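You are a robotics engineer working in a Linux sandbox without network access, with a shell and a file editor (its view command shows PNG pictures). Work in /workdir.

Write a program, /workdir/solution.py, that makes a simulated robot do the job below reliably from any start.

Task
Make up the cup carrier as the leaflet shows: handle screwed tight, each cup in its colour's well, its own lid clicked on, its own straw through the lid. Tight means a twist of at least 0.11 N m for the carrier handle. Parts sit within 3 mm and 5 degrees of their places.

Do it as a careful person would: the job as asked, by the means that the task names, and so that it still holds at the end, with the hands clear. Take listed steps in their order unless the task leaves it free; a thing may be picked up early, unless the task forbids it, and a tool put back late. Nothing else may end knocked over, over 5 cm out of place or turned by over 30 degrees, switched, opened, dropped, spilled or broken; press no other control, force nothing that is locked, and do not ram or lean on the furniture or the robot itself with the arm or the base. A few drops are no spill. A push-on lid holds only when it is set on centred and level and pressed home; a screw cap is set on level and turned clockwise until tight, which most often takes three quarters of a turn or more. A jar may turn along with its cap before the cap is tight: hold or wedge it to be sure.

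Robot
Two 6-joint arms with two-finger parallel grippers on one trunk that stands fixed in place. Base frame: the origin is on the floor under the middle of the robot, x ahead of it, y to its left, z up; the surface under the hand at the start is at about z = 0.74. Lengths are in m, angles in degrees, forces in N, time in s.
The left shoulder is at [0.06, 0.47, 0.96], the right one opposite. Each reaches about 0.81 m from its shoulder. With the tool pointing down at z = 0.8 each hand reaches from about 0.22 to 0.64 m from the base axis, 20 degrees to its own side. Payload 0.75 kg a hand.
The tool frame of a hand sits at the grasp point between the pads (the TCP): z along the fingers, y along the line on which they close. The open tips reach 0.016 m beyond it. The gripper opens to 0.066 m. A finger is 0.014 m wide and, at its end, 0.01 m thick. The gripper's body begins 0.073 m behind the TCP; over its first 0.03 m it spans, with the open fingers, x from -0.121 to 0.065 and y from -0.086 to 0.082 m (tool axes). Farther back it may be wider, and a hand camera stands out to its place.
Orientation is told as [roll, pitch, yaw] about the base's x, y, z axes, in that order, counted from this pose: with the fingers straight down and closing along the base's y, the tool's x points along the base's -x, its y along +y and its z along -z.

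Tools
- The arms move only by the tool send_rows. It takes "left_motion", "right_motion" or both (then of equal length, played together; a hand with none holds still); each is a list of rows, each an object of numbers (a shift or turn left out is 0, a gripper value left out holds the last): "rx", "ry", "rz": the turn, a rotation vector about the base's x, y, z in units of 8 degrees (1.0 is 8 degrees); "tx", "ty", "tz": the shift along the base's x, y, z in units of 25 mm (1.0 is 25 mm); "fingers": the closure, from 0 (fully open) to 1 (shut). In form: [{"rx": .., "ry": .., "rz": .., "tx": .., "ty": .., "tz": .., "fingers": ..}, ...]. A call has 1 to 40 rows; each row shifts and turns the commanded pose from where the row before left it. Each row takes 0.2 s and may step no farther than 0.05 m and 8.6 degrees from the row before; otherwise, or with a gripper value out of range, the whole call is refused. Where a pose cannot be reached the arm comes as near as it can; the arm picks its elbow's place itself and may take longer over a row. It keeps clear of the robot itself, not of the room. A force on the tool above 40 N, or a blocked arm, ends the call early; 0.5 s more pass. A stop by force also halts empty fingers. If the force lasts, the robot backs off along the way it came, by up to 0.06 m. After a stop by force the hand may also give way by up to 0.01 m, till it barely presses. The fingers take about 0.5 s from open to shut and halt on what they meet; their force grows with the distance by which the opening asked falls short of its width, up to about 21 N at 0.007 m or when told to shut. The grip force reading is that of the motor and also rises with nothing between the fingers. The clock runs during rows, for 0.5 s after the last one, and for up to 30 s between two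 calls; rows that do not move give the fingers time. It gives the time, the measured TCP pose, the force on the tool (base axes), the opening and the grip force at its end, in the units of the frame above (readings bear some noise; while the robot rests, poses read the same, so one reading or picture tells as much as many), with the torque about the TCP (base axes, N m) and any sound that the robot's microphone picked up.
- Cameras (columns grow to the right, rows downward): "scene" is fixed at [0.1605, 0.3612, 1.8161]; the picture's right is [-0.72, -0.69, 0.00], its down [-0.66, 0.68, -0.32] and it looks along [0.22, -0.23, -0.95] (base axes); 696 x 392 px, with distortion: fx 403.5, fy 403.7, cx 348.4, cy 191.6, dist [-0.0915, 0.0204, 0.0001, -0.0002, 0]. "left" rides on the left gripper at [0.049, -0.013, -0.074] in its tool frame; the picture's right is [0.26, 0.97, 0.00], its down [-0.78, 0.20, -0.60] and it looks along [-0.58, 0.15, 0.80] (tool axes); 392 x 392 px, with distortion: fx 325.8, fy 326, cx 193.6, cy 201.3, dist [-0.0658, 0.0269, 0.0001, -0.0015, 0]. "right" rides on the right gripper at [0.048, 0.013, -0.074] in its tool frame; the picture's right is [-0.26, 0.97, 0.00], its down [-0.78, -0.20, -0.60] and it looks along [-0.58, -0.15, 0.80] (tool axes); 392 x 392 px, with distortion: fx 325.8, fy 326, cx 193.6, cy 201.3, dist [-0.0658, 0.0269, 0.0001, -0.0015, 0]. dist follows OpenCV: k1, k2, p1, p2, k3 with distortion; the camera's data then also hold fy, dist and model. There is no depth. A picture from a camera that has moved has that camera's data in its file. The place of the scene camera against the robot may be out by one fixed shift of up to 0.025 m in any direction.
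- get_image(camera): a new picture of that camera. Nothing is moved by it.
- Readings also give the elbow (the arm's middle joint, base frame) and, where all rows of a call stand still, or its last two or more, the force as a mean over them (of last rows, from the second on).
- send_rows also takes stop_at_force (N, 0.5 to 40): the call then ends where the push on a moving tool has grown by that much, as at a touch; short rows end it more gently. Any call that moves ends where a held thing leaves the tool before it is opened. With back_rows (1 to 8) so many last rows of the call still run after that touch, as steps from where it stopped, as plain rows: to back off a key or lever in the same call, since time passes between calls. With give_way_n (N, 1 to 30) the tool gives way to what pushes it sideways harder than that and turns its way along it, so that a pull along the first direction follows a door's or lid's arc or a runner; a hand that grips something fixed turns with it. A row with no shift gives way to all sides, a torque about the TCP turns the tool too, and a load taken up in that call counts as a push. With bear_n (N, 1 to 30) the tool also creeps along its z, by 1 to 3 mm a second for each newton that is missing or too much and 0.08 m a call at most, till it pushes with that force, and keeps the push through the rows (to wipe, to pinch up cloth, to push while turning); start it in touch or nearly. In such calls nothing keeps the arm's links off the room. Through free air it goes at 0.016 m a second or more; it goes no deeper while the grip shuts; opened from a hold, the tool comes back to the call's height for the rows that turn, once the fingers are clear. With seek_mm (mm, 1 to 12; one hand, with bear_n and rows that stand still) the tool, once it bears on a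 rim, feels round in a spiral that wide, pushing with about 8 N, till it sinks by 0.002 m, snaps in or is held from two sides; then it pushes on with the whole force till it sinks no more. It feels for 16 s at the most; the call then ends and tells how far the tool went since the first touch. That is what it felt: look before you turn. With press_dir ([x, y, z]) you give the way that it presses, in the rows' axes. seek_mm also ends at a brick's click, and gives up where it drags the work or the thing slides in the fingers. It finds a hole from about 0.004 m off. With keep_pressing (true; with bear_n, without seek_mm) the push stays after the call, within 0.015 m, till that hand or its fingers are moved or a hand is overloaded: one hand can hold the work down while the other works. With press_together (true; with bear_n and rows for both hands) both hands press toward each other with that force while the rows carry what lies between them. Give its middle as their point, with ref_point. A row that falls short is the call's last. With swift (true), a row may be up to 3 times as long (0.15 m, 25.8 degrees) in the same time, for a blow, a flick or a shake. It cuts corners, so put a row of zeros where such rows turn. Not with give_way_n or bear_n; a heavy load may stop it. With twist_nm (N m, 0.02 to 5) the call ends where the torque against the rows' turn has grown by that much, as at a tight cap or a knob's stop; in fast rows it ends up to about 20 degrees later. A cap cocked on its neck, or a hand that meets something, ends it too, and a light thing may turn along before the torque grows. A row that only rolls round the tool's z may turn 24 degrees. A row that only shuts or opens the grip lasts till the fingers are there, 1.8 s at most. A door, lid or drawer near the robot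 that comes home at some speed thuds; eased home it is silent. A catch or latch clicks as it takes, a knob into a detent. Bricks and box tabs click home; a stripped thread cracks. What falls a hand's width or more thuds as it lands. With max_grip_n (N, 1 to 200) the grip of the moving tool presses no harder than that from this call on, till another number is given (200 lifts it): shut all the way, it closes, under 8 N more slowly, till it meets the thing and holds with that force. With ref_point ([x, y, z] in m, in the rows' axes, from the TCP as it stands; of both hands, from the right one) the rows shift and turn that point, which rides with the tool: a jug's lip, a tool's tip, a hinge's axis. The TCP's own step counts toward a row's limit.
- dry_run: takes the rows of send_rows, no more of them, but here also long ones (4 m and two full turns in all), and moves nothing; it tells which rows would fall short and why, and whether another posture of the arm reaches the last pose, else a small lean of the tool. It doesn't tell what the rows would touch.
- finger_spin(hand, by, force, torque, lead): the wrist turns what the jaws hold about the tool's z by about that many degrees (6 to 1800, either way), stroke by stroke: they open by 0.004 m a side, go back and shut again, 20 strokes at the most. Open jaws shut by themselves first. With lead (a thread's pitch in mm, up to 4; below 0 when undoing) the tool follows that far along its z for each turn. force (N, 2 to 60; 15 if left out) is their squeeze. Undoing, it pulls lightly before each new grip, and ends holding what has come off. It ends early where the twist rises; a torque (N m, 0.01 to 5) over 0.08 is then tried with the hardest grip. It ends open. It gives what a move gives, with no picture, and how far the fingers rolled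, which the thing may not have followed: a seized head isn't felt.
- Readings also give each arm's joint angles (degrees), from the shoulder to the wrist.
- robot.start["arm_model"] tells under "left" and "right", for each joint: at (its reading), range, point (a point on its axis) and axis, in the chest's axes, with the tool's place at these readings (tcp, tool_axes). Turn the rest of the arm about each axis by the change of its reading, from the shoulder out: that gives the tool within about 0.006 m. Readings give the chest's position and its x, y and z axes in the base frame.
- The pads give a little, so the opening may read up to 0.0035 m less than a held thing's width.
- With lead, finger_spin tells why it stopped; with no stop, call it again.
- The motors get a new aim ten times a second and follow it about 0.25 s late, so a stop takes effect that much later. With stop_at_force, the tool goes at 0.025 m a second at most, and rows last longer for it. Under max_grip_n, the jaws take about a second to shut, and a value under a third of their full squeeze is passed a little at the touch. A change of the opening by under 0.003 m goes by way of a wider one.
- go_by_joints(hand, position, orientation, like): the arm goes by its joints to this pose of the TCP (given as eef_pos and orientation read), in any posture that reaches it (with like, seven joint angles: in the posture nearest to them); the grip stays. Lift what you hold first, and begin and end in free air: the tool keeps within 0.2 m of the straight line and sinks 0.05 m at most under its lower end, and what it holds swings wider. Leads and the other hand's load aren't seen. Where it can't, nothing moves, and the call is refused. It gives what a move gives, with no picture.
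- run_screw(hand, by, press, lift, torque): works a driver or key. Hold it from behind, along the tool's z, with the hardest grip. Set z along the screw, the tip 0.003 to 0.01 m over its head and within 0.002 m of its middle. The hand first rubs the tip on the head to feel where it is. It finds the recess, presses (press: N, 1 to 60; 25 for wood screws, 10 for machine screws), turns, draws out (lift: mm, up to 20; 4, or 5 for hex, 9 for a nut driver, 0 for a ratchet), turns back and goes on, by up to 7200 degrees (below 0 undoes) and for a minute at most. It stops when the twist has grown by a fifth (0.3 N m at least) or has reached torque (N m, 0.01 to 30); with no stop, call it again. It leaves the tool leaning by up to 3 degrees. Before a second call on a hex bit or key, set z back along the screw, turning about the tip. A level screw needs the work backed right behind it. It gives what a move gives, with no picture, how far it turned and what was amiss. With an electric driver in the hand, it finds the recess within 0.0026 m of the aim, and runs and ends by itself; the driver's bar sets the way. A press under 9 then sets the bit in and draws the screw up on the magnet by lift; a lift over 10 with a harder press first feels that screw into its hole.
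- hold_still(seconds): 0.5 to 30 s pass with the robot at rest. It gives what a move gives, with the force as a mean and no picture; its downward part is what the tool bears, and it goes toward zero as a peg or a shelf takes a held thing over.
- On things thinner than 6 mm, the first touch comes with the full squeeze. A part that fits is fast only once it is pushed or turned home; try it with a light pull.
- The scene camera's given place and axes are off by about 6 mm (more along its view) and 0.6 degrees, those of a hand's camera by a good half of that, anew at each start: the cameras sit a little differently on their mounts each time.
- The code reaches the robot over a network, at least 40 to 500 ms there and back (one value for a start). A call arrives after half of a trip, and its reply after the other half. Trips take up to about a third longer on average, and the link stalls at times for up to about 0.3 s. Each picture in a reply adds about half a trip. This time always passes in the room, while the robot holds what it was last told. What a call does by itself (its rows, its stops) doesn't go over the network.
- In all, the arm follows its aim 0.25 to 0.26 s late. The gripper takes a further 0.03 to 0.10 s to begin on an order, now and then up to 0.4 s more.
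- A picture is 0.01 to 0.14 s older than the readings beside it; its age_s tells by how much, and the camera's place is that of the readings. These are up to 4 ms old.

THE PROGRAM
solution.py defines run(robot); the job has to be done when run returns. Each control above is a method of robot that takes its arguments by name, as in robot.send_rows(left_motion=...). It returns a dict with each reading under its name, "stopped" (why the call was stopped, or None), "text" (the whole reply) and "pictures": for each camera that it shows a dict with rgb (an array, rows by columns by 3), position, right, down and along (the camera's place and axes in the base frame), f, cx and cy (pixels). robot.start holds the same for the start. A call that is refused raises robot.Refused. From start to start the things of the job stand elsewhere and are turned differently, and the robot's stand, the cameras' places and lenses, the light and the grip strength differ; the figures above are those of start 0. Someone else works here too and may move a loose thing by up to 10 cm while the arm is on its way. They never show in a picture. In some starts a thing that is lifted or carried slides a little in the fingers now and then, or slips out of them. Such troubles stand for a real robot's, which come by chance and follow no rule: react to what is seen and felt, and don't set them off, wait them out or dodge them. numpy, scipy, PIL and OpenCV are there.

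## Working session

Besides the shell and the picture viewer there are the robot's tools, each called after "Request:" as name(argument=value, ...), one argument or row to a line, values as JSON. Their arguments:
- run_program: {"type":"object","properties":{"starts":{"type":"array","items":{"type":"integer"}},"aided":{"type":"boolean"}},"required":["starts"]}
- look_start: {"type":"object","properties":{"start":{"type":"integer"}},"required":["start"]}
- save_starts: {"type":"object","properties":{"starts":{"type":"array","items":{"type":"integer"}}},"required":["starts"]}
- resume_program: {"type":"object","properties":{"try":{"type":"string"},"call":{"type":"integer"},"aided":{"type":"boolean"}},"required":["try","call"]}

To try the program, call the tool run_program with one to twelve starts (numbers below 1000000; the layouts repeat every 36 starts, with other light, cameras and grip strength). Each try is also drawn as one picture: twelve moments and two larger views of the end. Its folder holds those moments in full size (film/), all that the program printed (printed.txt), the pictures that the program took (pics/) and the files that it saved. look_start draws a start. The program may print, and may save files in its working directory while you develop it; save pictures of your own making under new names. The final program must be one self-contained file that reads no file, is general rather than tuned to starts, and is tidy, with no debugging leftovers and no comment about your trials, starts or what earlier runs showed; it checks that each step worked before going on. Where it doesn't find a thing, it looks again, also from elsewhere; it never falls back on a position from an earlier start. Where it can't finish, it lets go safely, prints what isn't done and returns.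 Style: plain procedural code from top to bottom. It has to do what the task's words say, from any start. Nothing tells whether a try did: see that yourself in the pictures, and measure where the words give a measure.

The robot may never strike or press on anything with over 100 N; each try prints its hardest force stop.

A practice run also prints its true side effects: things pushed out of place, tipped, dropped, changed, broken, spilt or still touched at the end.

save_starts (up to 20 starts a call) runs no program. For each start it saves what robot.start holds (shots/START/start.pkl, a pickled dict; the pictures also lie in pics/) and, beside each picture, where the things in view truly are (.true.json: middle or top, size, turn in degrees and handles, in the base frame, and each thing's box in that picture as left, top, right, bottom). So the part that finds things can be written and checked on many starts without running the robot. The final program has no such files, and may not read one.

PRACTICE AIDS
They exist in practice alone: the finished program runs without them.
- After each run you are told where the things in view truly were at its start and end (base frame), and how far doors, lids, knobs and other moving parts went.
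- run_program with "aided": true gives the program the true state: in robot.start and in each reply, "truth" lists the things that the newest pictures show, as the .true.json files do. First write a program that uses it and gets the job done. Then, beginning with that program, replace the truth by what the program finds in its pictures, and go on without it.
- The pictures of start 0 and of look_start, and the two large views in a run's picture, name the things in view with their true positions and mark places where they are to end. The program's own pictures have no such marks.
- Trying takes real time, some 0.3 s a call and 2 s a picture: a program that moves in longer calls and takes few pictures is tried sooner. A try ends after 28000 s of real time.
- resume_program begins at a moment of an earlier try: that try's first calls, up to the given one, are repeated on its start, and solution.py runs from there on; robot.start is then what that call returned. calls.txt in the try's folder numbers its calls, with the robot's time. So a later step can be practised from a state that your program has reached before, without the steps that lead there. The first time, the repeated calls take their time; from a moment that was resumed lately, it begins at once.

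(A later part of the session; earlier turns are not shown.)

```bash
cd /workdir; cat src/c_motion.py
```

```text
# ---------------------------------------------------------------- driving the arms

TOOL_DOWN = np.diag([-1.0, 1.0, -1.0])
# A joint stops short of its command by a constant, a share of its load, its friction, and more friction under load.
LAG = np.array([[0, -0.2, -0.03, 0, -0.04, 0], [0, -0.127, -0.1, -0.38, -0.26, 0],
                [0.13, 0.25, 0.2, 0.17, 0.14, 0.12], [0, 0.071, 0.055, 0.15, 0.05, 0]]).T * DEG
LAG_DOUBT = np.array([[0.1, 0.15, 0.15, 0.1, 0.1, 0.1], [0, 0.03, 0.03, 0.15, 0.15, 0],
                      [0.06, 0.1, 0.1, 0.08, 0.08, 0.06], [0, 0.02, 0.02, 0.05, 0.05, 0]]).T * DEG
SCATTER = np.array([0.08, 0.12, 0.22, 0.2, 0.22, 0.15]) * DEG    # of where a joint stops for one command
STIFFNESS = np.array([60, 265, 227, 20, 80, 15])    # N m / rad


def note(reply):
    """Takes over the readings of a reply; the tool's pose refines the coarser joint angles."""
    state["reply"] = reply
    state["clicked"] |= any(sound in str(reply.get("heard")) for sound in ("snap", "click"))
    for hand, sign in zip(HANDS, (-1, 1)):
        q = np.array(reply[hand + "_joint angles"])[[0, 1, 3, 4, 5, 6]] * [sign, 1, 1, sign, 1, sign] * DEG
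        frames = links(hand, q)
        rotation = Rotation.from_euler("xyz", reply[hand + "_orientation"], degrees=True).as_matrix() @ TOOL_DOWN
        miss = untwist(inverse(frames[6]) @ frame(rotation, reply[hand + "_eef_pos"]))
        trust = np.repeat([3.0, 1.0], 3)
        motions = adjoint(inverse(frames[6])) @ screws(frames) * trust[:, None]
        q += np.linalg.solve(motions.T @ motions + np.eye(6), motions.T @ (miss * trust))
        moved = norm(q - arms[hand].get("reading", q))
        if moved > 0.05 * DEG:
            fade_slack(hand, moved)
        arms[hand].update(reading=q, gap=reply[hand + "_finger_gap"])
    return reply


def lag_terms(hand, reading, direction):
    loads = moments(links(hand, reading))
    return np.c_[np.ones(6), loads, direction * np.ones(6), direction * np.abs(loads)]


def command_for(hand, reading, direction):
    """The pose to command so that joints that move in this direction stop at reading."""
    return tool(hand, reading + (arms[hand]["lag"] * lag_terms(hand, reading, direction)).sum(1))


def learn_lag(hand, wanted, direction):
    """Corrects the lag model of the joints that have clearly moved."""
    arm = arms[hand]
    terms = lag_terms(hand, wanted, direction)
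    for joint in np.flatnonzero(direction):
        arm["lag doubt"][joint, 0, 0] += (0.025 * DEG) ** 2
        weights, expected = gain(arm["lag doubt"][joint], terms[[joint]], SCATTER[joint] ** 2)
        arm["lag"][joint] += weights[:, 0] * np.clip(wanted[joint] - arm["reading"][joint], -0.6 * DEG, 0.6 * DEG)
        arm["lag doubt"][joint] -= weights @ expected @ weights.T


def send(hand, poses, **options):
    """Leads the commanded pose through poses, one row or more each; gives the reason if it was stopped."""
    arm, rows = arms[hand], []
    for pose in poses:
        step = np.r_[(pose - arm["command"])[:3, 3] / 0.025, untwist(pose @ inverse(arm["command"]))[3:] / (8 * DEG)]
        count = int(max(norm(step[:3]) / 1.9, norm(step[3:]) / 1.05)) + 1
        rows += [dict(zip(("tx", "ty", "tz", "rx", "ry", "rz"), (step / count).tolist()))] * count
        arm["command"] = pose
    for first in range(0, len(rows), 40):
        reply = note(state["robot"].send_rows(**{hand + "_motion": rows[first:first + 40]}, **options))
        if reply["stopped"]:
            arm.update(command=command_for(hand, arm["reading"], 0), in_step=False)
            return reply["stopped"]
    return None


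def restate_command(hand):
    """In free air, commands a pose outright, for the rows that follow to count from."""
    arm = arms[hand]
    arm.update(command=command_for(hand, arm["reading"], 0), in_step=True)
    orientation = Rotation.from_matrix(arm["command"][:3, :3] @ TOOL_DOWN).as_euler("xyz", degrees=True)
    try:
        note(state["robot"].go_by_joints(hand=hand, position=arm["command"][:3, 3].tolist(), orientation=orientation.tolist(),
                                         like=state["reply"][hand + "_joint angles"]))
    except state["robot"].Refused:
        arm["in_step"] = False


def follow(hand, path, free=True, **options):
    """Moves through true joint angles, one set a row, and leaves the joints resting amid their friction."""
    wanted = np.array([q - joint_error(hand, q - state["x"][SLOTS[hand]][:6]) for q in path])
    steps = np.diff(np.vstack([arms[hand]["reading"], wanted]), axis=0)
    directions = np.clip(steps / (0.03 * DEG), -1, 1)
    late = np.sign(steps[-3:].sum(0)) * (np.abs(steps[-3:].sum(0)) > 0.04 * DEG)
    commands = [command_for(hand, q, direction) for q, direction in zip(wanted[:-1], directions)]
    stopped = send(hand, commands + [command_for(hand, wanted[-1], late)] * 3 + [command_for(hand, wanted[-1], 0)], **options)
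    if stopped and not options:
        raise Setback(f"the {hand} arm was stopped: {stopped}")
    if free and not stopped:
        learn_lag(hand, wanted[-1], late * (np.abs(steps[-3:].sum(0)) > 2 * SCATTER))
    return stopped


def eased(count):
    """count steps from 0 to 1 that start and end gently."""
    speeds = np.minimum(np.minimum(np.arange(count), np.arange(count)[::-1]) + 0.5, 2)
    return np.cumsum(speeds) / speeds.sum()


def trace(hand, poses):
    """The joint angles for a series of tool poses, in the arm's present posture."""
    now = joints(hand)
    path = joints_for(hand, poses, np.sign(now[4]))
    if np.isnan(path).any() or np.abs(np.diff(np.vstack([now, path]), axis=0)).max() > 30 * DEG:
        raise Setback(f"the {hand} arm cannot reach")
    return path


def glide(hand, goal, step=0.012, **options):
    """Moves the tool in a straight line."""
    start = where(hand)
    way = untwist(inverse(start) @ goal)
    count = int(max(norm(way[:3]) / step, norm(way[3:]) / (4 * DEG)) * 1.2 + 1.5)
    return follow(hand, trace(hand, start @ twist(eased(count)[:, None] * way)), **options)


def set_fingers(hand, gap):
    """Opens the fingers to gap, or with gap 0 shuts them with their full force."""
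    note(state["robot"].send_rows(**{hand + "_motion": [dict(fingers=float(np.clip(1 - gap / OPEN, 0, 1)))] * 2}))


# ---------------------------------------------------------------- keeping clear

CLOSE = 0.008    # the room wanted at a working pose
WIDE = 0.028     # the room kept on the way
# Balls (x, y, z, radius) in the tool's frame. Those at the fingertips are too small, as these may come closer.
FINGER_BALLS = np.array([[x, y, z, r] for xs, y, z, r in [
    ((-1, 5), 5, 11, -2), ((-1, 6), 6, 1, 1), ((-4, 8), 8, -11, 4), ((-7, 9), 11, -25, 7),
    ((-11, 11), 16, -42, 12), ((-15, 15), 17, -60, 14)] for x in xs]) / 1000
PALM_BALLS = np.array([[x, y, -88, 18] for x in (-22, 12) for y in range(-69, 70, 23)] + [
    [-10, 0, -125, 36], [51, -13, -83, 20], [35, -10, -105, 18], [-95, 0, -117, 31], [-62, 0, -120, 28],
    [0, 0, -165, 42], [0, 0, -200, 42]]) / 1000
ARM_SHARES = np.linspace(0, 0.8, 5)[:, None]
ARM_RADII = np.repeat([0.06, 0.045, 0.038], [1, 4, 5])


def load(hand):
    """The name of what the hand holds, or None."""
    return next((name for name in present() if things[name]["parent"] == hand), None)


def thing_balls(name):
    """Small balls that line a thing's surface."""
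    balls = []
    for part in SHAPES[name]:
        radius, half = part["size"][0], part["size"][2]
        angles = np.linspace(0, 2 * np.pi, 8 if radius > 0.007 else 1, endpoint=False)
        for z in np.linspace(0.004 - half, half - 0.004, int(half / 0.011) + 1):
            balls += [[(radius - 0.004) * np.cos(a), (radius - 0.004) * np.sin(a), part["centre"][2, 3] + z, 0.004] for a in angles]
    return np.array(balls)


def hand_balls(hand, pose, gap):
    """The centres and radii of balls that cover a hand."""
    balls = np.vstack([FINGER_BALLS, FINGER_BALLS * [1, -1, 1, 1], PALM_BALLS * [1, 1 if hand == "left" else -1, 1, 1]])
    opening = np.outer(np.repeat([0.5, -0.5, 0], [len(FINGER_BALLS)] * 2 + [len(PALM_BALLS)]), [0, 1, 0])
    return put(pose, balls[:, :3] + np.asarray(gap)[..., None, None] * opening), balls[:, 3]


def arm_balls(hand, q, gap):
    """The same for the whole arm; the upper arm and forearm come last."""
    frames = links(hand, q)
    centres, radii = hand_balls(hand, frames[..., 6, :, :], gap)
    shoulder, elbow, wrist = (frames[..., k, None, :3, 3] for k in (1, 2, 4))
    return (np.concatenate([centres, shoulder + (elbow - shoulder) * ARM_SHARES, elbow + (wrist - elbow) * ARM_SHARES], -2),
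            np.r_[radii, ARM_RADII])


def ball_gaps(first, first_radii, second, second_radii):
    """The least distance between two sets of balls."""
    squares = (first ** 2).sum(-1)[..., :, None] + (second ** 2).sum(-1)[..., None, :] - 2 * first @ np.swapaxes(second, -1, -2)
    return (np.sqrt(np.abs(squares)) - first_radii[:, None] - second_radii).min((-1, -2))


def obstacles(hand, skip=(), other_arm=True):
    """What a hand has to keep clear of, and the balls of its load."""
    held, other = load(hand), OTHER[hand]
    scene = dict(solids=surroundings([held, *skip], keep_out), load=np.zeros((0, 4)), arm=None)
    if held and held not in skip:
        scene["load"] = thing_balls(held)
        scene["load"][:, :3] = put(inverse(where(hand)) @ where(held), scene["load"][:, :3])
    if other_arm:
        centres, radii = arm_balls(other, np.array([joints(other), *arms[other]["plans"]]), arms[other]["gap"])
        scene["arm"] = centres.reshape(-1, 3), np.tile(radii, len(centres))
    return scene


def room(hand, q, scene, gap=None):
    """The distance from the arm and its load to the nearest obstacle, for each row of joint angles."""
    gap = np.broadcast_to(arms[hand]["gap"] if gap is None else gap, len(q))
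    if len(q) > 100:
        return np.concatenate([room(hand, q[k:k + 100], scene, gap[k:k + 100]) for k in range(0, len(q), 100)])
    centres, radii = arm_balls(hand, q, gap)
    own = ball_gaps(centres[:, :-12], radii[:-12], centres[:, -10:], radii[-10:]) + 0.015
    carried = put(tool(hand, q), scene["load"][:, :3])
    over_table = carried[..., 0].min(1, initial=np.inf) - state["front edge"]    # so that what slips stays on it
    centres, radii = np.concatenate([centres, carried], 1), np.r_[radii, scene["load"][:, 3]]
    nearest = distances(scene["solids"], centres.reshape(-1, 3)).min(0).reshape(centres.shape[:2])
    least = np.min([(np.minimum(nearest, centres[..., 2] - TABLE) - radii).min(1), own, over_table], 0)
    return np.minimum(least, ball_gaps(centres, radii, *scene["arm"])) if scene["arm"] else least


# ---------------------------------------------------------------- paths

LEVERS = np.array([0.5, 0.5, 0.4, 0.15, 0.22, 0.1])    # m of the hand's travel for a joint's radian


def route(hand, goal):
    """Joint angles between which straight moves lead clear of everything to goal."""
    scene, ends = obstacles(hand), np.array([joints(hand), goal])
    at_ends = room(hand, ends, scene)

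    def advance(start, end):
        """How far the way is clear from start to end, and whether that is all of it."""
        line = np.linspace(start, end, int(norm((end - start) * LEVERS) / 0.015) + 2)
        needed = (at_ends - 0.002 + 0.1 * norm((line[:, None] - ends) * LEVERS)).min(1).clip(None, WIDE)
        blocked = np.flatnonzero(room(hand, line, scene) < needed)
        return (line[max(blocked[0] - 2, 0)], False) if len(blocked) else (end, True)

    def grow(tree, target):
        branch = min(tree, key=lambda branch: norm((branch[-1] - target) * LEVERS))
        reached, arrived = advance(branch[-1], target)
        tree.append(branch + [reached])
        return arrived

    trees = [[[ends[0]]], [[ends[1]]]]
    joined = grow(trees[0], goal)
    for attempt in range(500):
        if joined:
            break
        tree, opposite = trees[attempt % 2], trees[1 - attempt % 2]
        raised = np.array([0, -0.2, -0.2, 0, 0, 0]) + chance.normal(0, 0.2 + min(attempt / 150, 0.6), 6) * [0.6, 0.6, 0.6, 1, 1, 1]
        middle = ends[attempt % 2] + (ends[1 - attempt % 2] - ends[attempt % 2]) * chance.random() ** 2
        offset = state["x"][SLOTS[hand]][:6]
        grow(tree, np.clip(middle + raised, LOWEST + offset, HIGHEST + offset))
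        joined = grow(opposite, tree[-1][-1])
    if not joined:
        raise Setback(f"no clear way for the {hand} arm")
    path = trees[0][-1][:-1] + trees[1][-1][::-1]
    for _ in range(25 if len(path) > 2 else 0):
        first, second = np.sort(chance.choice(len(path) - 1, 2, replace=False))
        cut = [path[k] + (path[k + 1] - path[k]) * chance.random() for k in (first, second)]
        if advance(*cut)[1]:
            path = path[:first + 1] + cut + path[second + 1:]
    corners = [path[0]]
    while len(path) > 1:
        path = path[next((k for k in range(len(path) - 1, 1, -1) if advance(path[0], path[k])[1]), 1):]
        corners.append(path[0])
    return corners


def travel(hand, goal):
    """Takes the arm to true joint angles, round whatever is in the way."""
    for _ in range(3):
        if not arms[hand]["in_step"]:
            restate_command(hand)
        corners, path = route(hand, goal), []
        for start, end in zip(corners, corners[1:]):
            poses = tool(hand, np.linspace(start, end, 11))
            steps = np.array([untwist(step) for step in inverse(poses[:-1]) @ poses[1:]])
            rows = max(norm(steps[:, :3]).max() / 0.035, norm(steps[:, 3:]).max() / (7.5 * DEG), np.abs(end - start).max() / (100 * DEG))
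            path += list(start + eased(int(10 * rows) + 3)[:, None] * (end - start))
        follow(hand, path)
        if np.abs(joints(hand) - goal).max() < 5 * DEG:
            return
    raise Setback(f"the {hand} arm does not get to its goal")


def park(hand):
    """Moves an arm up and to its own side."""
    goal = np.array([5, -35, 115, 0, 85, 0]) * DEG
    if norm((joints(hand) - goal) * LEVERS) > 0.05:
        travel(hand, goal)


# ---------------------------------------------------------------- choosing views

def offset_derivative(name, base, key, at=None):
    """How the filter's state moves name against base at the frame key; tilts count as at 5 cm."""
    derivative = adjoint(inverse(key)) @ (locate(name, at)[1] - locate(base, at)[1])
    return derivative * np.array([1, 1, 0.5, 0.05, 0.05, 0])[:, None]


def doubt_of(derivative, covariance):
    return np.sqrt(np.trace(derivative @ covariance @ derivative.T))


def foresee(hand, q, names):
    """The filter's covariance as a picture of these things from the joint angles q would leave it."""
    picture = bare_picture(hand + " camera", readings() | {hand: q - joint_error(hand, q)})
    eye_derivative, covariance = locate(picture["camera"], picture["at"])[1], state["P"]
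    for name in names:
        pose, derivative = locate(name, picture["at"])
        points, normals, labels = outline(name, pose, picture, surroundings([name]))
        weights = np.where(labels == PLAIN, 0.2, 0.6)
        if weights.sum() > 12:
            moves = edge_derivative(picture, pose, points, normals)
            matrix, _ = condense(moves, normals, 0 * weights, weights, nearness(name, pose, [picture]))
            weights, expected = gain(covariance, matrix @ adjoint(inverse(pose)) @ (derivative - eye_derivative),
                                     np.eye(6) + matrix @ SHAPE_NOISE @ matrix.T)
            covariance = covariance - weights @ expected @ weights.T
    return covariance


def viewpoints(hand, target, near, far, count=1500):
    """Clear joint angles from which the hand's camera faces target, the handiest first."""
    ways = unit(chance.normal(size=(count, 3)))
    ways[:, 2] = np.abs(ways[:, 2])
    eyes = pointing(-ways, target + ways * chance.uniform(near, far, (count, 1))) @ turn(2, chance.uniform(0, 2 * np.pi, count))
    q = joints_for(hand, eyes @ inverse(things[hand + " camera"]["base"]), 1)
    q = q[within_limits(hand, q) & (q[:, 4] > 15 * DEG) & (np.abs(q[:, 3]) < 120 * DEG)]
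    q = q[room(hand, q, obstacles(hand)) > WIDE] if len(q) else q
    return q[np.argsort(norm((q - joints(hand)) * LEVERS))]


def go_to_view(hand, target, names, derivative, near=0.13, far=0.35):
    """Takes the hand's camera to where seeing these things tells most about derivative. False if nowhere."""
    views = viewpoints(hand, target, near, far)
    views = views[np.unique((np.linspace(0, 0.99, 36) ** 2 * len(views)).astype(int))] if len(views) else views
    costs = [doubt_of(derivative, foresee(hand, q, names)) * (1 + 0.3 * norm((q - joints(hand)) * LEVERS)) for q in views]
    for best in np.argsort(costs)[:3]:
        try:
            travel(hand, views[best])
            return True
        except Setback:
            continue
    return False
```

```bash
cd /workdir; cat src/d_survey.py src/e_grasp.py
```

```text
# ---------------------------------------------------------------- getting to know the table

STEPS = [["handle"]] + [[f"{colour} {part}" for colour in COLOURS] for part in ("cup", "lid", "straw")]
PARTS = sum(STEPS, [])
# How far out the arms, the hand cameras and the scene camera may be.
PRIOR = np.r_[np.tile(np.r_[OFFSET, SAG, SLACK], 2), np.repeat([0.0035, 0.4 * DEG, 0.0035, 0.4 * DEG, 0.02, 0.7 * DEG], 3)]


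def begin(robot):
    """Sets up the arms, the cameras and the filter from the readings at the start."""
    for table in (state, arms, things, fixtures, keep_out):
        table.clear()
    state.update({"robot": robot, "x": np.zeros(STATES), "P": np.zeros((STATES, STATES)), "lenses": {}, "casts": {},
                  "front edge": 0, "clicked": False, "screwed": 0, "tight": False, "tries": 0, "done": set()})
    for hand in HANDS:
        arms[hand] = {"lag": LAG.copy(), "lag doubt": LAG_DOUBT[:, :, None] ** 2 * np.eye(4), "in_step": False, "plans": []}
    note(robot.start)
    for camera, parent in zip(CAMERAS, HANDS + (None,)):
        shot = robot.start["pictures"][camera.split()[0]]
        axes = Rotation.from_matrix(np.array([shot["right"], shot["down"], shot["along"]]).T).as_matrix()
        attach(camera, parent, frame(axes, shot["position"]), 0)
        state["lenses"][camera] = dict(focal=np.array([shot["f"], shot["fy"]]), middle=np.array([shot["cx"], shot["cy"]]),
                                       shape=shot["rgb"].shape[:2])
        state["casts"][camera] = [colour_cast(shot["rgb"])]
    state["P"][:len(PRIOR), :len(PRIOR)] = np.diag(PRIOR ** 2)
    for hand in HANDS:
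        arms[hand]["command"] = command_for(hand, arms[hand]["reading"], 0)
    fixtures["trunk"] = block((-0.375, 0.175), (-0.6, 0.6), 0.86)
    keep_out.update({"camera pole": block((-0.24, -0.14), (-0.05, 0.05), 2),
                     "side wall": block((-1, 2), (-2, -0.6), 2), "back wall": block((0.75, 2), (-2, 2), 2)})


def upright(name, z):
    """The pose that a thing would have if it stood straight with its foot at the height z."""
    pose = where(name)
    return shift(*pose[:2, 3], z) @ inverse(pointing(pose[:3, 2], np.zeros(3))) @ frame(pose[:3, :3], np.zeros(3))


def level_carrier():
    align("carrier", upright("carrier", TABLE), [1, 1, 0.0003], [0.1, 0.1, 1000])


def sight_carrier(picture):
    """Finds the carrier in one picture of a camera that may still be far out, and feeds the filter."""
    if "carrier" in things and observe("carrier", picture):
        return True
    picture["pose"] = locate(picture["camera"], picture["at"])[0]
    for guess in candidates("carrier", [picture]):
        result = fit("carrier", guess, spread(0.03, 6), [picture], 12)
        if result["share"] > 0.6 and result["seen"] > 50:
            if "carrier" not in things:
                attach("carrier", None, guess, spread([0.03, 0.03, 0.0003], [0.1, 0.1, 10]))
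            return bool(observe("carrier", picture, result["pose"]))
    return False


def sight_fingers(hand, pictures):
    """Learns how a camera sits on its hand from the open fingers, which stay put in all its pictures."""
    rgb = np.max([picture["rgb"] for picture in pictures if picture["camera"] == hand + " camera"], 0)
    grey = rgb.mean(2).clip(0, 255).astype(np.uint8)
    dark = grey < cv2.threshold(grey, 0, 1, cv2.THRESH_OTSU)[0]
    picture = bare_picture(hand + " camera", readings())
    picture.update(rgb=rgb, labels=np.where(dark, RUBBER, PLAIN).astype(np.uint8), robot=np.full(grey.shape, np.inf))
    attach("open fingers", hand, where(hand), spread(0.0003, 0.2))
    result = fit("open fingers", where(hand), spread(0.004, 0.5), [picture], 32)
    observe("open fingers", picture, result["pose"])
    del things["open fingers"]


def reweigh(pictures):
    """Weighs all pictures afresh, as the first ones were weighed round a poor estimate."""
    fixed = np.r_[0:12, 18:30, 36:len(PRIOR)]
    doubts = PRIOR.copy()
    doubts[fixed] *= 2
    state["P"] = np.diag(np.r_[doubts, np.tile(np.repeat([0.01, 5 * DEG], 3), len(SHAPES))] ** 2)
    for hand in HANDS:
        sight_fingers(hand, pictures)
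    for before, picture in zip(pictures[:1] + pictures, pictures):
        for hand in HANDS:
            fade_slack(hand, norm(picture["at"][hand] - before["at"][hand]))
        for name in present():
            observe(name, picture, where(name))
    feed(np.eye(STATES)[fixed], -state["x"][fixed], np.diag(PRIOR[fixed] ** 2))
    level_carrier()


def calibrate():
    """Learns the errors of arms and cameras from views of the carrier, high above everything. Gives the pictures."""
    keep_out.update(front=block((0.2, 2), (-2, 2), TABLE + 0.23), back=block((0.65, 2), (-2, 2), TABLE + 0.29))
    for hand in HANDS:
        lifted = where(hand)
        lifted[2, 3] = max(lifted[2, 3], 1.04)
        if not np.isnan(joints_for(hand, lifted, 1)).any():
            glide(hand, lifted, 0.03, free=False)
    for hand in sorted(HANDS, key=lambda hand: -abs(where(hand)[1, 3])):
        park(hand)
    pictures = [shoot("scene camera")]
    sight_carrier(pictures[0])
    for hand in HANDS:
        working = viewpoints(hand, np.array([0.45, SHOULDER[hand][1] / 3, 0.8]), 0.3, 0.4)[::8]
        seen = 0
        for _ in range(12):
            if "carrier" in things:
                derivative = np.vstack([offset_derivative(hand, "carrier", tool(hand, q) @ shift(z=0.1), {hand: q}) for q in working])
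                go_to_view(hand, where("carrier")[:3, 3], ["carrier"], derivative, 0.3, 0.5)
            else:
                travel(hand, viewpoints(hand, chance.normal([0.45, 0.1, TABLE], [0.05, 0.08, 0]), 0.4, 0.5)[0])
            pictures.append(shoot(hand + " camera"))
            seen += sight_carrier(pictures[-1])
            if seen == 6:
                break
        if seen < 4:
            raise Setback(f"the {hand} camera does not find the carrier")
        park(hand)
    reweigh(pictures)
    return pictures


def insight(picture, spots):
    """For each spot, how well a picture fixes its place: the inverse of a covariance."""
    rays = spots - picture["pose"][:3, 3]
    across = np.eye(3) - unit(rays)[:, :, None] * unit(rays)[:, None]
    return across * (shows(picture, spots) / norm(rays).clip(0.3) ** 2)[:, None, None]


def look_around(hand, spots, pictures, count):
    """Adds pictures from where the hand's camera tells most about the spots that is not yet known."""
    camera = hand + " camera"
    known = 2 * np.eye(3) + sum(insight(picture, spots) for picture in pictures)
    views = np.vstack([chance.permutation(viewpoints(hand, spot, 0.3, 0.55, 400))[:10] for spot in chance.choice(spots, 12)])
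    insights = np.array([insight(bare_picture(camera, readings() | {hand: q - joint_error(hand, q)}), spots) for q in views])
    for _ in range(min(count, len(views))):
        doubts = np.trace(inverse(known + insights), axis1=2, axis2=3).mean(1)
        best = (doubts * (1 + 0.15 * norm((views - joints(hand)) * LEVERS))).argmin()
        known, insights[best] = known + insights[best], 0
        try:
            travel(hand, views[best])
        except Setback:
            continue
        pictures.append(shoot(camera))


def take_stock(names, pictures):
    """Searches the pictures for those of these things that are not known, and notes the ones found."""
    for name in names:
        pose = None if name in things else search(name, pictures)
        if pose is not None:
            attach(name, None, pose, wobble(name, 0.002, 2))


def note_leaflet(pictures):
    """Finds the leaflet behind the carrier, as the leaning plane on which the pictures' patterns agree."""
    x, y = where("carrier")[:2, 3]
    lean, cell, feet, agreement = 32 * DEG, 0.004, np.arange(x + 0.05, x + 0.45, 0.004), []
    greys = [np.where(picture["robot"] < np.inf, np.nan, cv2.GaussianBlur(picture["rgb"].mean(2), (0, 0), 1)) for picture in pictures]
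    for foot in feet:
        plane = np.array([[0, cell * np.sin(lean), foot], [cell, 0, y - 0.5], [0, cell * np.cos(lean), TABLE + 0.01], [0, 0, 1]])
        patterns = []
        for picture, grey in zip(pictures, greys):
            lens = np.c_[np.diag(np.r_[picture["focal"], 1])[:, :2], np.r_[picture["middle"], 1]]
            flat = cv2.warpPerspective(grey, lens @ (inverse(picture["pose"]) @ plane)[:3], (250, 72),
                                       flags=cv2.WARP_INVERSE_MAP | cv2.INTER_LINEAR, borderValue=np.nan)
            patterns.append(np.nan_to_num(cv2.Laplacian(flat, -1, ksize=5) / 300).clip(-1, 1))
        products = (np.sum(patterns, 0) ** 2 - np.sum(np.square(patterns), 0)) / (np.count_nonzero(patterns, 0) ** 2 + 5)
        agreement.append(np.convolve(products.sum(0), np.ones(round(0.42 / cell)), "same"))
    best = np.max(agreement, 1).argmax()
    middle = np.flatnonzero(agreement[best] > 0.98 * agreement[best].max()).mean()
    foot = shift(feet[best], y - 0.5 + middle * cell, TABLE)
    fixtures["leaflet"] = (foot @ turn(1, lean), [box_part(PLAIN, 0.012, 0.43, 0.315)])
    fixtures["leaflet's stand"] = (foot @ shift(x=0.145), [box_part(PLAIN, 0.1, 0.43, 0.15)])
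    x, y = foot[:2, 3]
    keep_out.update({"back wall": block((x + 0.2, 2), (-2, 2), 2), "next leaflet": block((x - 0.03, 2), (y + 0.55, 2), TABLE + 0.29),
                     "next workplace": block((0.2, 2), (y + 0.7, 2), TABLE + 0.29)})


def note_rack():
    """Places the board with the sockets by the straws that still stand in it."""
    places = [where(f"{colour} straw")[:2, 3] - SOCKETS[colour] for colour in COLOURS if f"{colour} straw" in things
              and things[f"{colour} straw"]["parent"] is None and where(f"{colour} straw")[2, 2] > 0.98]
    if places:
        fixtures["rack"] = (shift(*np.median(places, 0), TABLE), RACK)


def survey(pictures):
    """Finds all parts, and what else stands among them."""
    ahead, middle = where("carrier")[:2, 3]
    keep_out["back wall"] = block((max(ahead + 0.3, 0.75), 2), (-2, 2), 2)
    for count in (5, 3, 3):
        for hand, side in zip(HANDS, (1, -1)):
            spots = chance.uniform((0.28, 0.08, TABLE), (0.8, 0.55, TABLE + 0.18), (150, 3)) * [1, side, 1] + [0, middle, 0]
            look_around(hand, spots, pictures, count)
            park(hand)
        pictures.append(shoot("scene camera"))
        take_stock(["tray"] + PARTS, pictures)
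        if all(name in things for name in PARTS):
            break
    reweigh(pictures)
    note_leaflet(pictures)
    note_rack()
    del keep_out["front"], keep_out["back"]
    state["home"] = where("carrier")[:2, 3]
    state["places"] = np.array([where(name)[:2, 3] for name in present() if name != "tray"])
    state["front edge"] = state["places"][:, 0].min() - 0.07


# ---------------------------------------------------------------- choosing grips

# The ways to hold each kind of thing: height on its axis, depth between the fingers, width there,
# handicap, and the tool's tilts from the axis (above 0 with the hand's camera underneath).
HOLDS = {
    "handle": [(0.182, 0.004, 0.03, 0, range(-90, 91, 15)), (0.11, 0.009, 0.01, 1, (-120, -90, -60, 60, 90, 120))],
    "cup": [(0.1155, 0, 0.052, 0, range(-45, 46, 15)), (0.088, 0.004, 0.048, 0.1, (-90, -75, -60, 60, 75, 90)),
            (0.025, 0.004, 0.043, 1, (-120, -90, 90, 120))],
    "lid": [(0.0175, 0.011, 0.022, 0, (-10, 0, 10)), (0.0195, 0.011, 0.022, 0.1, (-30, -20, 20, 30)),
            (0.0205, 0.011, 0.022, 0.3, (-40, 40, 50)), (0.0055, 0.009, 0.059, 1, (-120, -90, -60, 60, 90, 120, 180))],
    "straw": [(0.16, 0.006, 0.008, 0, range(-90, 91, 15)), (0.16, 0.013, 0.008, 0.6, (-90, 90)),
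              (0.09, 0.008, 0.008, 1, (-120, -90, -60, 60, 90, 120)), (0.125, 0.013, 0.008, 1.2, (-110, -90, -70, 70, 90, 110))],
}
GRIPS = {sort: [dict(tool=shift(z=height) @ turn(1, np.pi - tilt * DEG) @ shift(-0.003, 0, -depth), width=width,
                     opening=min(OPEN, width + 0.026), handicap=handicap + abs(tilt + 15) / 150)
                for height, depth, width, handicap, tilts in holds for tilt in tilts] for sort, holds in HOLDS.items()}
AZIMUTHS = turn(2, np.arange(24) * 15 * DEG)
BACK = 0.07    # how far the open hand stands off before and after a grip
LIFT = {"handle": 0.03, "cup": 0.03, "lid": 0.03, "straw": 0.055}       # to get a thing clear of its place
DROP = {"handle": 0.03, "cup": 0.048, "lid": 0.025, "straw": 0.15}      # the way down into its seat


def seat(name):
    """What a part is mounted on, and its pose on that."""
    colour = name.split()[0]
    if name == "handle":
        return "carrier", shift(z=PLATE)
    if kind(name) == "cup":
        return "carrier", shift(*WELLS[colour], PLATE)
    if kind(name) == "lid":
        return colour + " cup", shift(z=CUP - 0.0063)
    return colour + " lid", shift(z=0.01 - CUP)


def seat_pose(name):
    base, pose = seat(name)
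    return where(base) @ pose


def lift_for(name):
    """How far a part has to rise to come clear of where it is."""
    return (DROP if norm((where(name) - seat_pose(name))[:2, 3]) < 0.03 else LIFT)[kind(name)]


def margin(hand, q):
    """How far the joints are from their limits, and the wrist from being straight."""
    reading = q - state["x"][SLOTS[hand]][:6]
    return np.minimum(np.minimum(reading - LOWEST, HIGHEST - reading).min(-1), np.abs(q[..., 4]) - 8 * DEG)


def postures(hand, tools, opening, rise, scene):
    """Rates working at each of these tool poses, with the wrist bent either way.

    Gives the merits, and the joint angles there, half and fully raised, and half and fully backed off.
    """
    stages = np.stack([tools, shift(z=rise / 2) @ tools, shift(z=rise) @ tools, tools @ shift(z=-BACK / 2), tools @ shift(z=-BACK)], 1)
    q = np.concatenate([joints_for(hand, stages, bend) for bend in (1, -1)])
    margins = np.nan_to_num(margin(hand, q).min(1), nan=-1)
    able = np.flatnonzero((margins > 3 * DEG) & (np.ptp(np.nan_to_num(q), axis=1).max(1) < 70 * DEG))
    rooms = np.zeros(len(q))
    for stage in range(5):
        if len(able):
            found = room(hand, q[able, stage], scene, opening)
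            rooms[able] = np.minimum(rooms[able], found) if stage else found
            able = able[found > 0.003]
    roomy = rooms.clip(0, 0.03) / 0.03 - 3 * (1 - rooms / CLOSE).clip(0)
    awkward = 1.4 * (70 * DEG - q[:, 0, 2]).clip(0) + 0.3 * (q[:, 0, 4] < 0) + 0.1 * np.abs(q[:, 0, 3])    # a straight elbow is unsteady
    return np.where(rooms > 0.003, roomy + margins.clip(0, 25 * DEG) / (25 * DEG) - awkward, -np.inf), q


def scene_with(name, pose, arm=None):
    """The obstacles to an empty hand if a part were at pose; arm holds the other arm's balls, if it is in the way."""
    return dict(solids=surroundings([name], keep_out | {"part": (pose, SHAPES[name])}), load=np.zeros((0, 4)), arm=arm)


def compatible(sort):
    """For each two grips, whether two hands can have them at once."""
    balls = [hand_balls("left", grip["tool"], grip["opening"]) for grip in GRIPS[sort]]
    return np.array([[(ball_gaps(put(AZIMUTHS[::2], first[0]), first[1], *second) > 0.018).sum() > 1 for second in balls] for first in balls])


def grip_values(name):
    """For each hand and grip, how well the part gets from there to its seat, with the other hand's help if need be."""
    sort, values = kind(name), {}
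    scene = scene_with(name, seat_pose(name))
    handicaps = np.array([grip["handicap"] for grip in GRIPS[sort]])
    for hand in HANDS:
        values[hand] = np.array([postures(hand, seat_pose(name) @ AZIMUTHS @ grip["tool"], grip["opening"], DROP[sort], scene)[0].max()
                                 for grip in GRIPS[sort]]) - handicaps
    stands = np.array([sort != "straw" and grip["tool"][2, 2] < -0.6 for grip in GRIPS[sort]])
    by_table = np.where(stands, max(values[hand][stands].max(initial=-np.inf) for hand in HANDS) - 2.5 - handicaps, -np.inf)
    values, both = {hand: np.maximum(values[hand], by_table) for hand in HANDS}, compatible(sort)
    for _ in range(2):
        values = {hand: np.maximum(values[hand], np.where(both, values[OTHER[hand]], -np.inf).max(1) - 4 - handicaps) for hand in HANDS}
    return values


def best_grip(hand, name, pose, values, rise, scene):
    """The best way to take a part at pose: its merit, the hand, the grip and the joint angles."""
    best = (-np.inf, hand, None, None)
    for index in np.argsort(-values):
        grip = GRIPS[kind(name)][index]
        if values[index] + 2 > best[0]:
            merits, q = postures(hand, pose @ AZIMUTHS @ grip["tool"], grip["opening"], rise, scene)
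            merits += values[index] + chance.normal(0, 0.15 * state["tries"], len(merits))
            if merits.max() > best[0]:
                best = (merits.max(), hand, grip, q[merits.argmax()])
    return best


def plan_pick(name):
    """The best way to pick a part up, as best_grip gives it."""
    values, scene = grip_values(name), scene_with(name, where(name))
    return max((best_grip(hand, name, where(name), values[hand], lift_for(name), scene) for hand in HANDS), key=lambda way: way[0])


def plan_step(names):
    """How far to turn the carrier clockwise so that a seat comes handy, and which of these parts to fetch then."""
    base, wishes = things["carrier"]["base"], []
    for merit, name in sorted(((plan_pick(name)[0], name) for name in names), reverse=True):
        wish = 0
        for angle in np.arange(40, 360, 40) * DEG:
            cost = 0.6 + 0.15 * angle
            if state["tight"] and merit + cost < 3:
                things["carrier"]["base"] = base @ turn(2, -angle)
                merit, wish = max((merit, wish), (plan_pick(name)[0] - cost, angle))
        things["carrier"]["base"] = base
        if merit > -np.inf and wish == 0:
            return 0, name
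        if merit > -np.inf:
            wishes.append((wish, name))
    if not wishes:
        raise Setback(f"no hand can take the {names[0]} to its place")
    return min(wishes)


def plan_placing(hand, name, pose, rise):
    """The merit and the joint angles with which a hand puts what it holds at pose."""
    tools = pose @ AZIMUTHS @ inverse(where(name)) @ where(hand)
    merits, q = postures(hand, tools, arms[hand]["grip"]["opening"], rise, scene_with(name, pose))
    merits += chance.normal(0, 0.15 * state["tries"], len(merits)) - 0.1 * np.nan_to_num(norm((q[:, 2] - joints(hand)) * LEVERS))
    return merits.max(), q[merits.argmax()]


def plan_put_down(hand, name, values):
    """Where the hand can stand its part, or lay its straw, for the other hand to take: the merit and the joint angles."""
    places = chance.dirichlet(np.full(len(state["places"]), 0.2), 400) @ state["places"]
    poses = shift(*places.T, TABLE + BOARD)
    if kind(name) == "straw":
        poses = poses @ turn(2, chance.uniform(0, 2 * np.pi, len(poses))) @ shift(-STRAW / 2, 0, 0.004) @ turn(1, np.pi / 2)
    axes = put(poses, np.outer(np.linspace(0, 2 * SHAPES[name][0]["centre"][2, 3], 4), UP))
    free = distances(surroundings([name]), axes.reshape(-1, 3)).min(0).reshape(-1, 4).min(1) > (0.03 if kind(name) == "straw" else 0.065)
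    poses = poses[free & (axes[..., 0].min(1) > state["front edge"] + 0.07)]
    poses = poses[np.argsort(np.max([norm(poses[:, :3, 3] - SHOULDER[each]) for each in HANDS], 0))]
    options = [(-np.inf, None)]
    for pose in poses[(np.linspace(0, 0.9, 18) ** 2 * len(poses)).astype(int)] if len(poses) else []:
        merit, stages = plan_placing(hand, name, pose, LIFT[kind(name)])
        if merit > -np.inf:
            taken = best_grip(OTHER[hand], name, pose, values, LIFT[kind(name)], scene_with(name, pose))[0]
            options.append((merit + max(taken, -10), stages))
    return max(options, key=lambda option: option[0])


def plan_handover(giver, name, values):
    """How to pass a part on in the air: the merit, the giver's joint angles, and the taker's grip and joint angles."""
    middles = chance.normal([np.mean(state["places"][:, 0]), 0.0, 1.06], [0.02, 0.08, 0.04], (600, 3))
    poses = frame(Rotation.random(len(middles), random_state=chance).as_matrix(), middles) @ inverse(SHAPES[name][0]["centre"])
    opening, best = arms[giver]["grip"]["opening"], (-np.inf, None, None, None)
    merits, q = postures(giver, poses @ inverse(where(name)) @ where(giver), opening, 0, obstacles(giver, other_arm=False))
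    for index in np.argsort(-merits)[:30]:
        if merits[index] > -np.inf:
            pose = poses[index % len(poses)]
            centres, radii = arm_balls(giver, q[index, [0, 4]], opening)
            merit, _, *plan = best_grip(OTHER[giver], name, pose, values, 0, scene_with(name, pose, (centres.reshape(-1, 3), np.tile(radii, 2))))
            if merit + merits[index] > best[0]:
                best = (merit + merits[index], q[index], *plan)
    return best


def plan_stroke(most):
    """The hand and grip for a long clockwise turn of the handle, the joint angles to begin with, and the turn."""
    count, options = len(AZIMUTHS), []
    scene = scene_with("handle", where("handle"))
    riders = [name for name in state["done"] if name != "handle"]    # these turn along with the hand
    sweep = scene | dict(solids=surroundings(riders, keep_out))
    following = np.roll(np.arange(2 * count).reshape(2, count), 1, axis=1).ravel()
    for hand in HANDS:
        for grip in (grip for grip in GRIPS["handle"] if grip["width"] > 0.02):
            tools = where("handle") @ AZIMUTHS @ grip["tool"]
            merits, q = postures(hand, tools, grip["opening"], 0, sweep)
            starts = postures(hand, tools, grip["opening"], 0, scene)[0] if riders else merits
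            linked = (merits > -np.inf) & (merits[following] > -np.inf) & (np.abs(q[following, 0] - q[:, 0]).max(1) < 40 * DEG)
            for first in np.flatnonzero(linked & (starts > -np.inf)):
                chain, angle = [first], 0
                while linked[chain[-1]] and angle < most:
                    chain.append(following[chain[-1]])
                    angle = min(angle + 2 * np.pi / count, most)
                    on_facets = first % 3 == 0
                    worth = np.log(angle) + 0.25 * min(merits[chain].min(), starts[first]) - 0.3 * grip["handicap"] + 0.15 * on_facets
                    options.append((worth + chance.normal(0, 0.04 * state["tries"]), hand, grip, q[first], angle))
    if not options:
        raise Setback("no hand can turn the handle")
    return max(options, key=lambda option: option[0])[1:]
```

```bash
cd /workdir; cat src/f_skills.py
```

```text
# ---------------------------------------------------------------- fine moves

def onto(name, target):
    """The pose of a thing brought onto the foot and axis of target, turned no more than needed."""
    relative = inverse(target) @ where(name)
    return target @ inverse(pointing(relative[:3, 2], np.zeros(3))) @ frame(relative[:3, :3], np.zeros(3))


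def tool_for(name, pose):
    """The tool pose that takes a held thing to pose."""
    return pose @ inverse(where(name)) @ where(things[name]["parent"])


def settle(hand, goal, key):
    """Glides to goal, and corrects until a point that rides with the tool, now at key, is about there."""
    key = inverse(where(hand)) @ key[:, 3]
    for _ in range(4):
        glide(hand, goal)
        if norm((where(hand) - goal) @ key * [1, 1, 0.5, 0]) < 0.0014:
            return


def leaning(hand, q, force, point):
    """The joint angles to aim for, so that an arm that is held at q presses down with force at point."""
    return q - force * np.r_[UP, np.cross(point, UP)] @ screws(links(hand, q)) / STIFFNESS


def press(hand, name, force):
    """Presses a held part down on what it stands on, and eases off again."""
    start = joints(hand)
    follow(hand, start + eased(4)[:, None] * (leaning(hand, start, force, where(name)[:3, 3]) - start), free=False)
    ease_off(hand)


def ease_off(hand):
    send(hand, [command_for(hand, arms[hand]["reading"], 0)])


def grip_doubt(name, scale):
    """The covariance of a held thing that may have slid and swivelled between the pads."""
    pads = inverse(where(name)) @ where(things[name]["parent"]) @ shift(0.003, 0, 0.006)
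    return spread(np.array([0.0015, 0.0004, 0.0015]) * scale, np.array([0.7, 2, 0.7]) * scale, pads) + wobble(name, 0, 0)


def inspect(hand, doubts, name, base, tolerance, sightings=1):
    """Looks from both hands, and moves the other one round until it is known within tolerance how name stands against base.

    doubts holds the things to look for, with how far each may have moved. A hand sees too little of what it holds itself.
    """
    seen, derivative = dict.fromkeys(doubts, 0), offset_derivative(name, base, where(name))
    for look in range(7):
        viewer = OTHER[hand] if look else hand
        if look > 1 and not go_to_view(viewer, where(name)[:3, 3], list(doubts), derivative):
            break
        picture = shoot(viewer + " camera")
        for each in doubts:
            verdict = None if each == load(viewer) else retrace(each, picture, doubts[each])
            seen[each] = max(seen[each] + {True: 1, None: 0, False: -1}[verdict], 0)
        if all(seen.values()) and seen[name] >= sightings and (doubt_of(derivative, state["P"]) < tolerance or look >= 4):
            return
    if not all(seen.values()):
        raise Setback(f"the {min(seen, key=seen.get)} is not where it should be")


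# ---------------------------------------------------------------- taking, passing on and putting down

def holds(hand):
    return abs(arms[hand]["gap"] - arms[hand]["grip"]["width"] + 0.002) < 0.0055


def close_on(hand, name, grip, stages):
    """Goes to stand off a thing, steers in by sight, and closes the fingers on it."""
    planned, goal = where(name), tool(hand, stages[0])
    arms[hand]["grip"] = grip
    set_fingers(hand, grip["opening"])
    travel(hand, stages[4])
    spot = np.r_[0, 0, (inverse(planned) @ goal)[2, 3], 1]
    moving = "carrier" if things[name]["parent"] == "carrier" else name
    loosen(moving, wobble(moving, 0.003, 1.5))
    for back in (0.03, 0):
        picture = shoot(hand + " camera")
        seen = {each: observe(each, picture) for each in present() if each != name}
        seen[name] = retrace(name, picture, wobble(name, 0.01, 8))
        if seen[name] is False or back and not (seen[name] or seen[moving]) or norm((where(name) - planned) @ spot) > 0.015:
            raise Setback(f"the {name} is not where it was")
        tilt = pointing(inverse(planned)[:3, :3] @ where(name)[:3, 2], np.zeros(3))
        aim = frame(planned[:3, :3], (where(name) @ spot)[:3]) @ tilt @ shift(z=-spot[2]) @ inverse(planned) @ goal
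        settle(hand, aim @ shift(z=-back), where(hand))
    set_fingers(hand, 0)
    if not holds(hand):
        raise Setback(f"the {hand} hand did not get hold of the {name}")


def take_up(hand, name):
    """Notes that a thing rides in the hand; the fingers centre it and turn its axis square to their closing line."""
    pose = inverse(where(hand)) @ where(name)
    axis = pose[:3, 2] * [1, 0, 1]
    pose = frame(pose[:3, :3], pose[:3, 3] * [1, 0, 1]) @ pointing(axis @ pose[:3, :3], np.zeros(3))
    attach(name, hand, where(hand) @ pose, 0)
    loosen(name, grip_doubt(name, 1))


def release(hand):
    """Opens the fingers and backs the hand off."""
    set_fingers(hand, arms[hand]["grip"]["opening"])
    glide(hand, where(hand) @ shift(z=-BACK), free=False)
    arms[hand]["plans"] = []


def pick(name):
    merit, hand, grip, stages = plan_pick(name)
    if merit == -np.inf:
        raise Setback(f"no hand can take the {name} to its place")
    rise = lift_for(name)
    park(OTHER[hand])
    close_on(hand, name, grip, stages)
    take_up(hand, name)
    glide(hand, shift(z=rise) @ where(hand), free=False)


def hand_over(giver, name, presenting, grip, stages):
    taker = OTHER[giver]
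    park(taker)
    travel(giver, presenting[0])
    loosen(name, grip_doubt(name, 1))
    close_on(taker, name, grip, stages)
    take_up(taker, name)
    release(giver)
    park(giver)


def put_down(hand, name, stages):
    """Sets a held part on the table, or on a board if there is one."""
    park(OTHER[hand])
    travel(hand, stages[2])
    for depth in (0, BOARD):
        goal = shift(z=-depth) @ tool(hand, stages[0])
        glide(hand, goal, 0.006, free=False)
    ease_off(hand)
    attach(name, None, where(name), wobble(name, 0.003, 3))
    release(hand)
    glance(hand)


# ---------------------------------------------------------------- seating

RIM = {"handle": STUD_TOP - PLATE, "cup": WELL_TOP - PLATE, "lid": 0.0063, "straw": CUP + LID - 0.01}    # heights over the seat
HOVER = 0.01    # over that rim, while lining up
PLAY = {"handle": ([0.0005, 0.0005, 0.002], 0.5), "cup": ([0.001, 0.001, 0.0007], 0.4),
        "lid": ([0.0003, 0.0003, 0.0007], 0.3), "straw": ([0.0005, 0.0005, 0.001], 2.5)}    # in the seat: m and degrees


def height(name):
    return (inverse(seat_pose(name)) @ where(name))[2, 3]


def over_seat(name, above):
    """The tool pose that holds a part on its seat's axis, this far above the seat."""
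    return tool_for(name, onto(name, seat_pose(name) @ shift(z=above)))


def take_aim(hand, name):
    """Finds out how a held part stands to its seat."""
    base = seat(name)[0]
    loosen(name, grip_doubt(name, 1.5))
    loosen("carrier", wobble("carrier", 0.002, 1))
    doubts = {base: wobble(base, 0.003, 2), name: grip_doubt(name, 8)} if base != "carrier" else {name: grip_doubt(name, 8)}
    planned = seat_pose(name)
    inspect(hand, {"carrier": wobble("carrier", 0.02, 15)} | doubts, name, base, 0.001, sightings=2)
    if norm((seat_pose(name) - planned)[:3, 3]) > 0.012:
        raise Setback("the carrier has moved")


def hover(hand, name):
    """Brings a held part right over its seat."""
    for _ in range(2):
        settle(hand, over_seat(name, RIM[kind(name)] + HOVER), where(name))
        glance(OTHER[hand])
        if norm((inverse(seat_pose(name)) @ where(name))[:2, 3]) < 0.0016:
            return


def lower(hand, name, above):
    """Leads a held part down its seat's axis; gives the height at which it ends."""
    glide(hand, over_seat(name, above), 0.006, free=False)
    return height(name)


def enters(hand, name):
    """Whether the other hand's camera agrees that a held part has passed the rim of its seat."""
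    loosen(name, grip_doubt(name, 1))
    if retrace(name, shoot(OTHER[hand] + " camera"), grip_doubt(name, 8)) is False:
        return False
    at_rim = inverse(seat_pose(name)) @ where(name) @ shift(z=RIM[kind(name)] - height(name))
    return height(name) < RIM[kind(name)] - 0.004 and norm(at_rim[:2, 3]) < 0.005


def insert(hand, name):
    """Lowers a part that is lined up into its seat. False if it does not get there."""
    sort = kind(name)
    if sort == "lid":
        state["clicked"] = False
        if any(lower(hand, name, above) < 0.0045 for above in (0.001, -0.001)):
            press(hand, name, 18)
        return state["clicked"]
    if not any(lower(hand, name, RIM[sort] - depth) < RIM[sort] - 0.0045 for depth in (0.009, 0.012)) or not enters(hand, name):
        return False
    if sort == "handle":
        press(hand, name, 6)
    else:
        lower(hand, name, 0)
        ease_off(hand)
    return enters(hand, name)


def seated(name):
    """Whether a part is in its seat. The handle may still ride high on its thread; a lid must have clicked."""
    if name not in things or seat(name)[0] not in things or things[name]["parent"] in HANDS:
        return False
    if kind(name) == "lid" and name not in state["done"]:
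        return False
    if name == "handle" and state["screwed"] > np.pi:
        return True
    middle = shift(z=0.01) if name == "handle" else SHAPES[name][0]["centre"]
    offset = inverse(seat_pose(name) @ middle) @ where(name) @ middle
    aside, degrees = (0.004, 4) if kind(name) == "straw" else (0.007, 8)    # only a straw has room to stand a little wrong
    return norm(offset[:2, 3]) < aside and abs(offset[2, 3]) < 0.011 and offset[2, 2] > np.cos(degrees * DEG)


def fasten(name):
    """Notes that a part sits in its seat, within the play that it has there."""
    metres, degrees = PLAY[kind(name)]
    doubt = spread(np.array(metres), np.array([degrees, degrees, 15 * (name == "handle")]), shift(z=RIM[kind(name)]))
    attach(name, seat(name)[0], onto(name, seat_pose(name) @ shift(z=0.002 * (name == "handle"))), doubt)


def install(hand, name, stages):
    """Puts a held part in its seat, lets go and checks how it sits."""
    base = seat(name)[0]
    park(OTHER[hand])
    arms[hand]["plans"] = list(stages)
    travel(hand, stages[2])
    for _ in range(6):
        take_aim(hand, name)
        hover(hand, name)
        if insert(hand, name):
            break
        lower(hand, name, RIM[kind(name)] + HOVER)
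    else:
        raise Setback(f"the {name} does not go into its place")
    attach(name, base, where(name), wobble(name, 0.002, 1.5))
    state["done"].add(name)
    release(hand)
    loosen("carrier", wobble("carrier", 0.002, 1))
    inspect(hand, {name: wobble(name, 0.006, 4)}, name, base, 0.0015 if kind(name) == "straw" else 0.003)
    if not seated(name):
        raise Setback(f"the {name} does not sit right")
    fasten(name)
    glance(OTHER[hand])


# ---------------------------------------------------------------- screwing

PITCH = 0.0013
THREAD = 1080 * DEG
BEARING = 5    # N on the handle, so that the table holds the carrier with well over the twist that is asked for
RELIEF = 4     # N of the carrier's weight that the hand takes in order to turn it


def twirl(hand, angle, force, aside=(0, 0), twist_nm=2):
    """Turns the knob clockwise, bearing down on it with force; gives the reason if that was stopped."""
    knob = where(hand) @ (inverse(where(hand)) @ where("handle") @ [0, 0, KNOB, 1] * [1, 0, 1, 1])
    shares = eased(int(angle / (5 * DEG)) + 2)
    way = np.r_[aside, 0 if state["tight"] else -angle * PITCH / (2 * np.pi)]
    path = trace(hand, shift(*(knob[:3] + np.outer(shares, way)).T) @ turn(2, -angle * shares) @ shift(*-knob[:3]) @ where(hand))
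    return follow(hand, [leaning(hand, q, force, knob[:3]) for q in path], free=False, twist_nm=twist_nm)


def clockwise(before, after, about):
    """The clockwise turn from one pose to another that lies nearest to about."""
    turned = -untwist(after @ inverse(before))[5]
    return (turned - about + np.pi) % (2 * np.pi) + about - np.pi


def stroke(most):
    """Turns the handle clockwise once; gives how far the carrier turned along, and whether the knob pried the fingers apart."""
    hand, grip, stages, angle = plan_stroke(most)
    park(OTHER[hand])
    close_on(hand, "handle", grip, stages)
    start, before, gap = where(hand), where("carrier"), arms[hand]["gap"]
    if state["tight"]:
        twirl(hand, angle, -RELIEF, aside=(state["home"] - before[:2, 3]).clip(-0.01, 0.01))
    elif state["screwed"] + angle < THREAD - 30 * DEG:
        twirl(hand, angle, BEARING)
    elif twirl(hand, angle, BEARING, twist_nm=0.2) and holds(hand):
        twirl(hand, 13 * DEG, BEARING)    # a stop pulls the hand back, so a plain turn comes last
    angle, pried = clockwise(start, where(hand), angle / 2), arms[hand]["gap"] > gap + 0.0008 or not holds(hand)
    state["screwed"] += angle
    handle = inverse(before) @ where("handle") @ turn(2, -angle)
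    attach("carrier", None, before @ turn(2, -angle * state["tight"]), wobble("carrier", 0.005, 4))
    ease_off(hand)
    release(hand)
    doubt = wobble("carrier", 0.012, 25)
    if not any(retrace("carrier", shoot(camera), doubt) for camera in (hand + " camera", "scene camera")):
        inspect(hand, {"carrier": wobble("carrier", 0.02, 60)}, "carrier", None, 1)
    along = clockwise(before, where("carrier"), angle / 2)
    state["screwed"] -= along
    attach("handle", "carrier", where("carrier") @ turn(2, along) @ handle, 0)
    fasten("handle")
    return along, pried


def screw_tight():
    """Turns the handle until it takes the carrier along or twists in the fingers; again and again if that comes early."""
    resisted = 0
    for _ in range(25):
        run_in = THREAD - 60 * DEG - state["screwed"]
        along, pried = stroke(min(run_in, 300 * DEG) if run_in > 45 * DEG else 135 * DEG)
        resisted = resisted + 1 if along > 8 * DEG or pried else 0
        if resisted >= (1 if state["screwed"] > THREAD - 20 * DEG else 3):
            state["tight"] = True
            return
    raise Setback("the handle does not come tight")


def turn_carrier(angle):
    for _ in range(8):
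        if angle > 20 * DEG:
            angle -= stroke(angle)[0]
```

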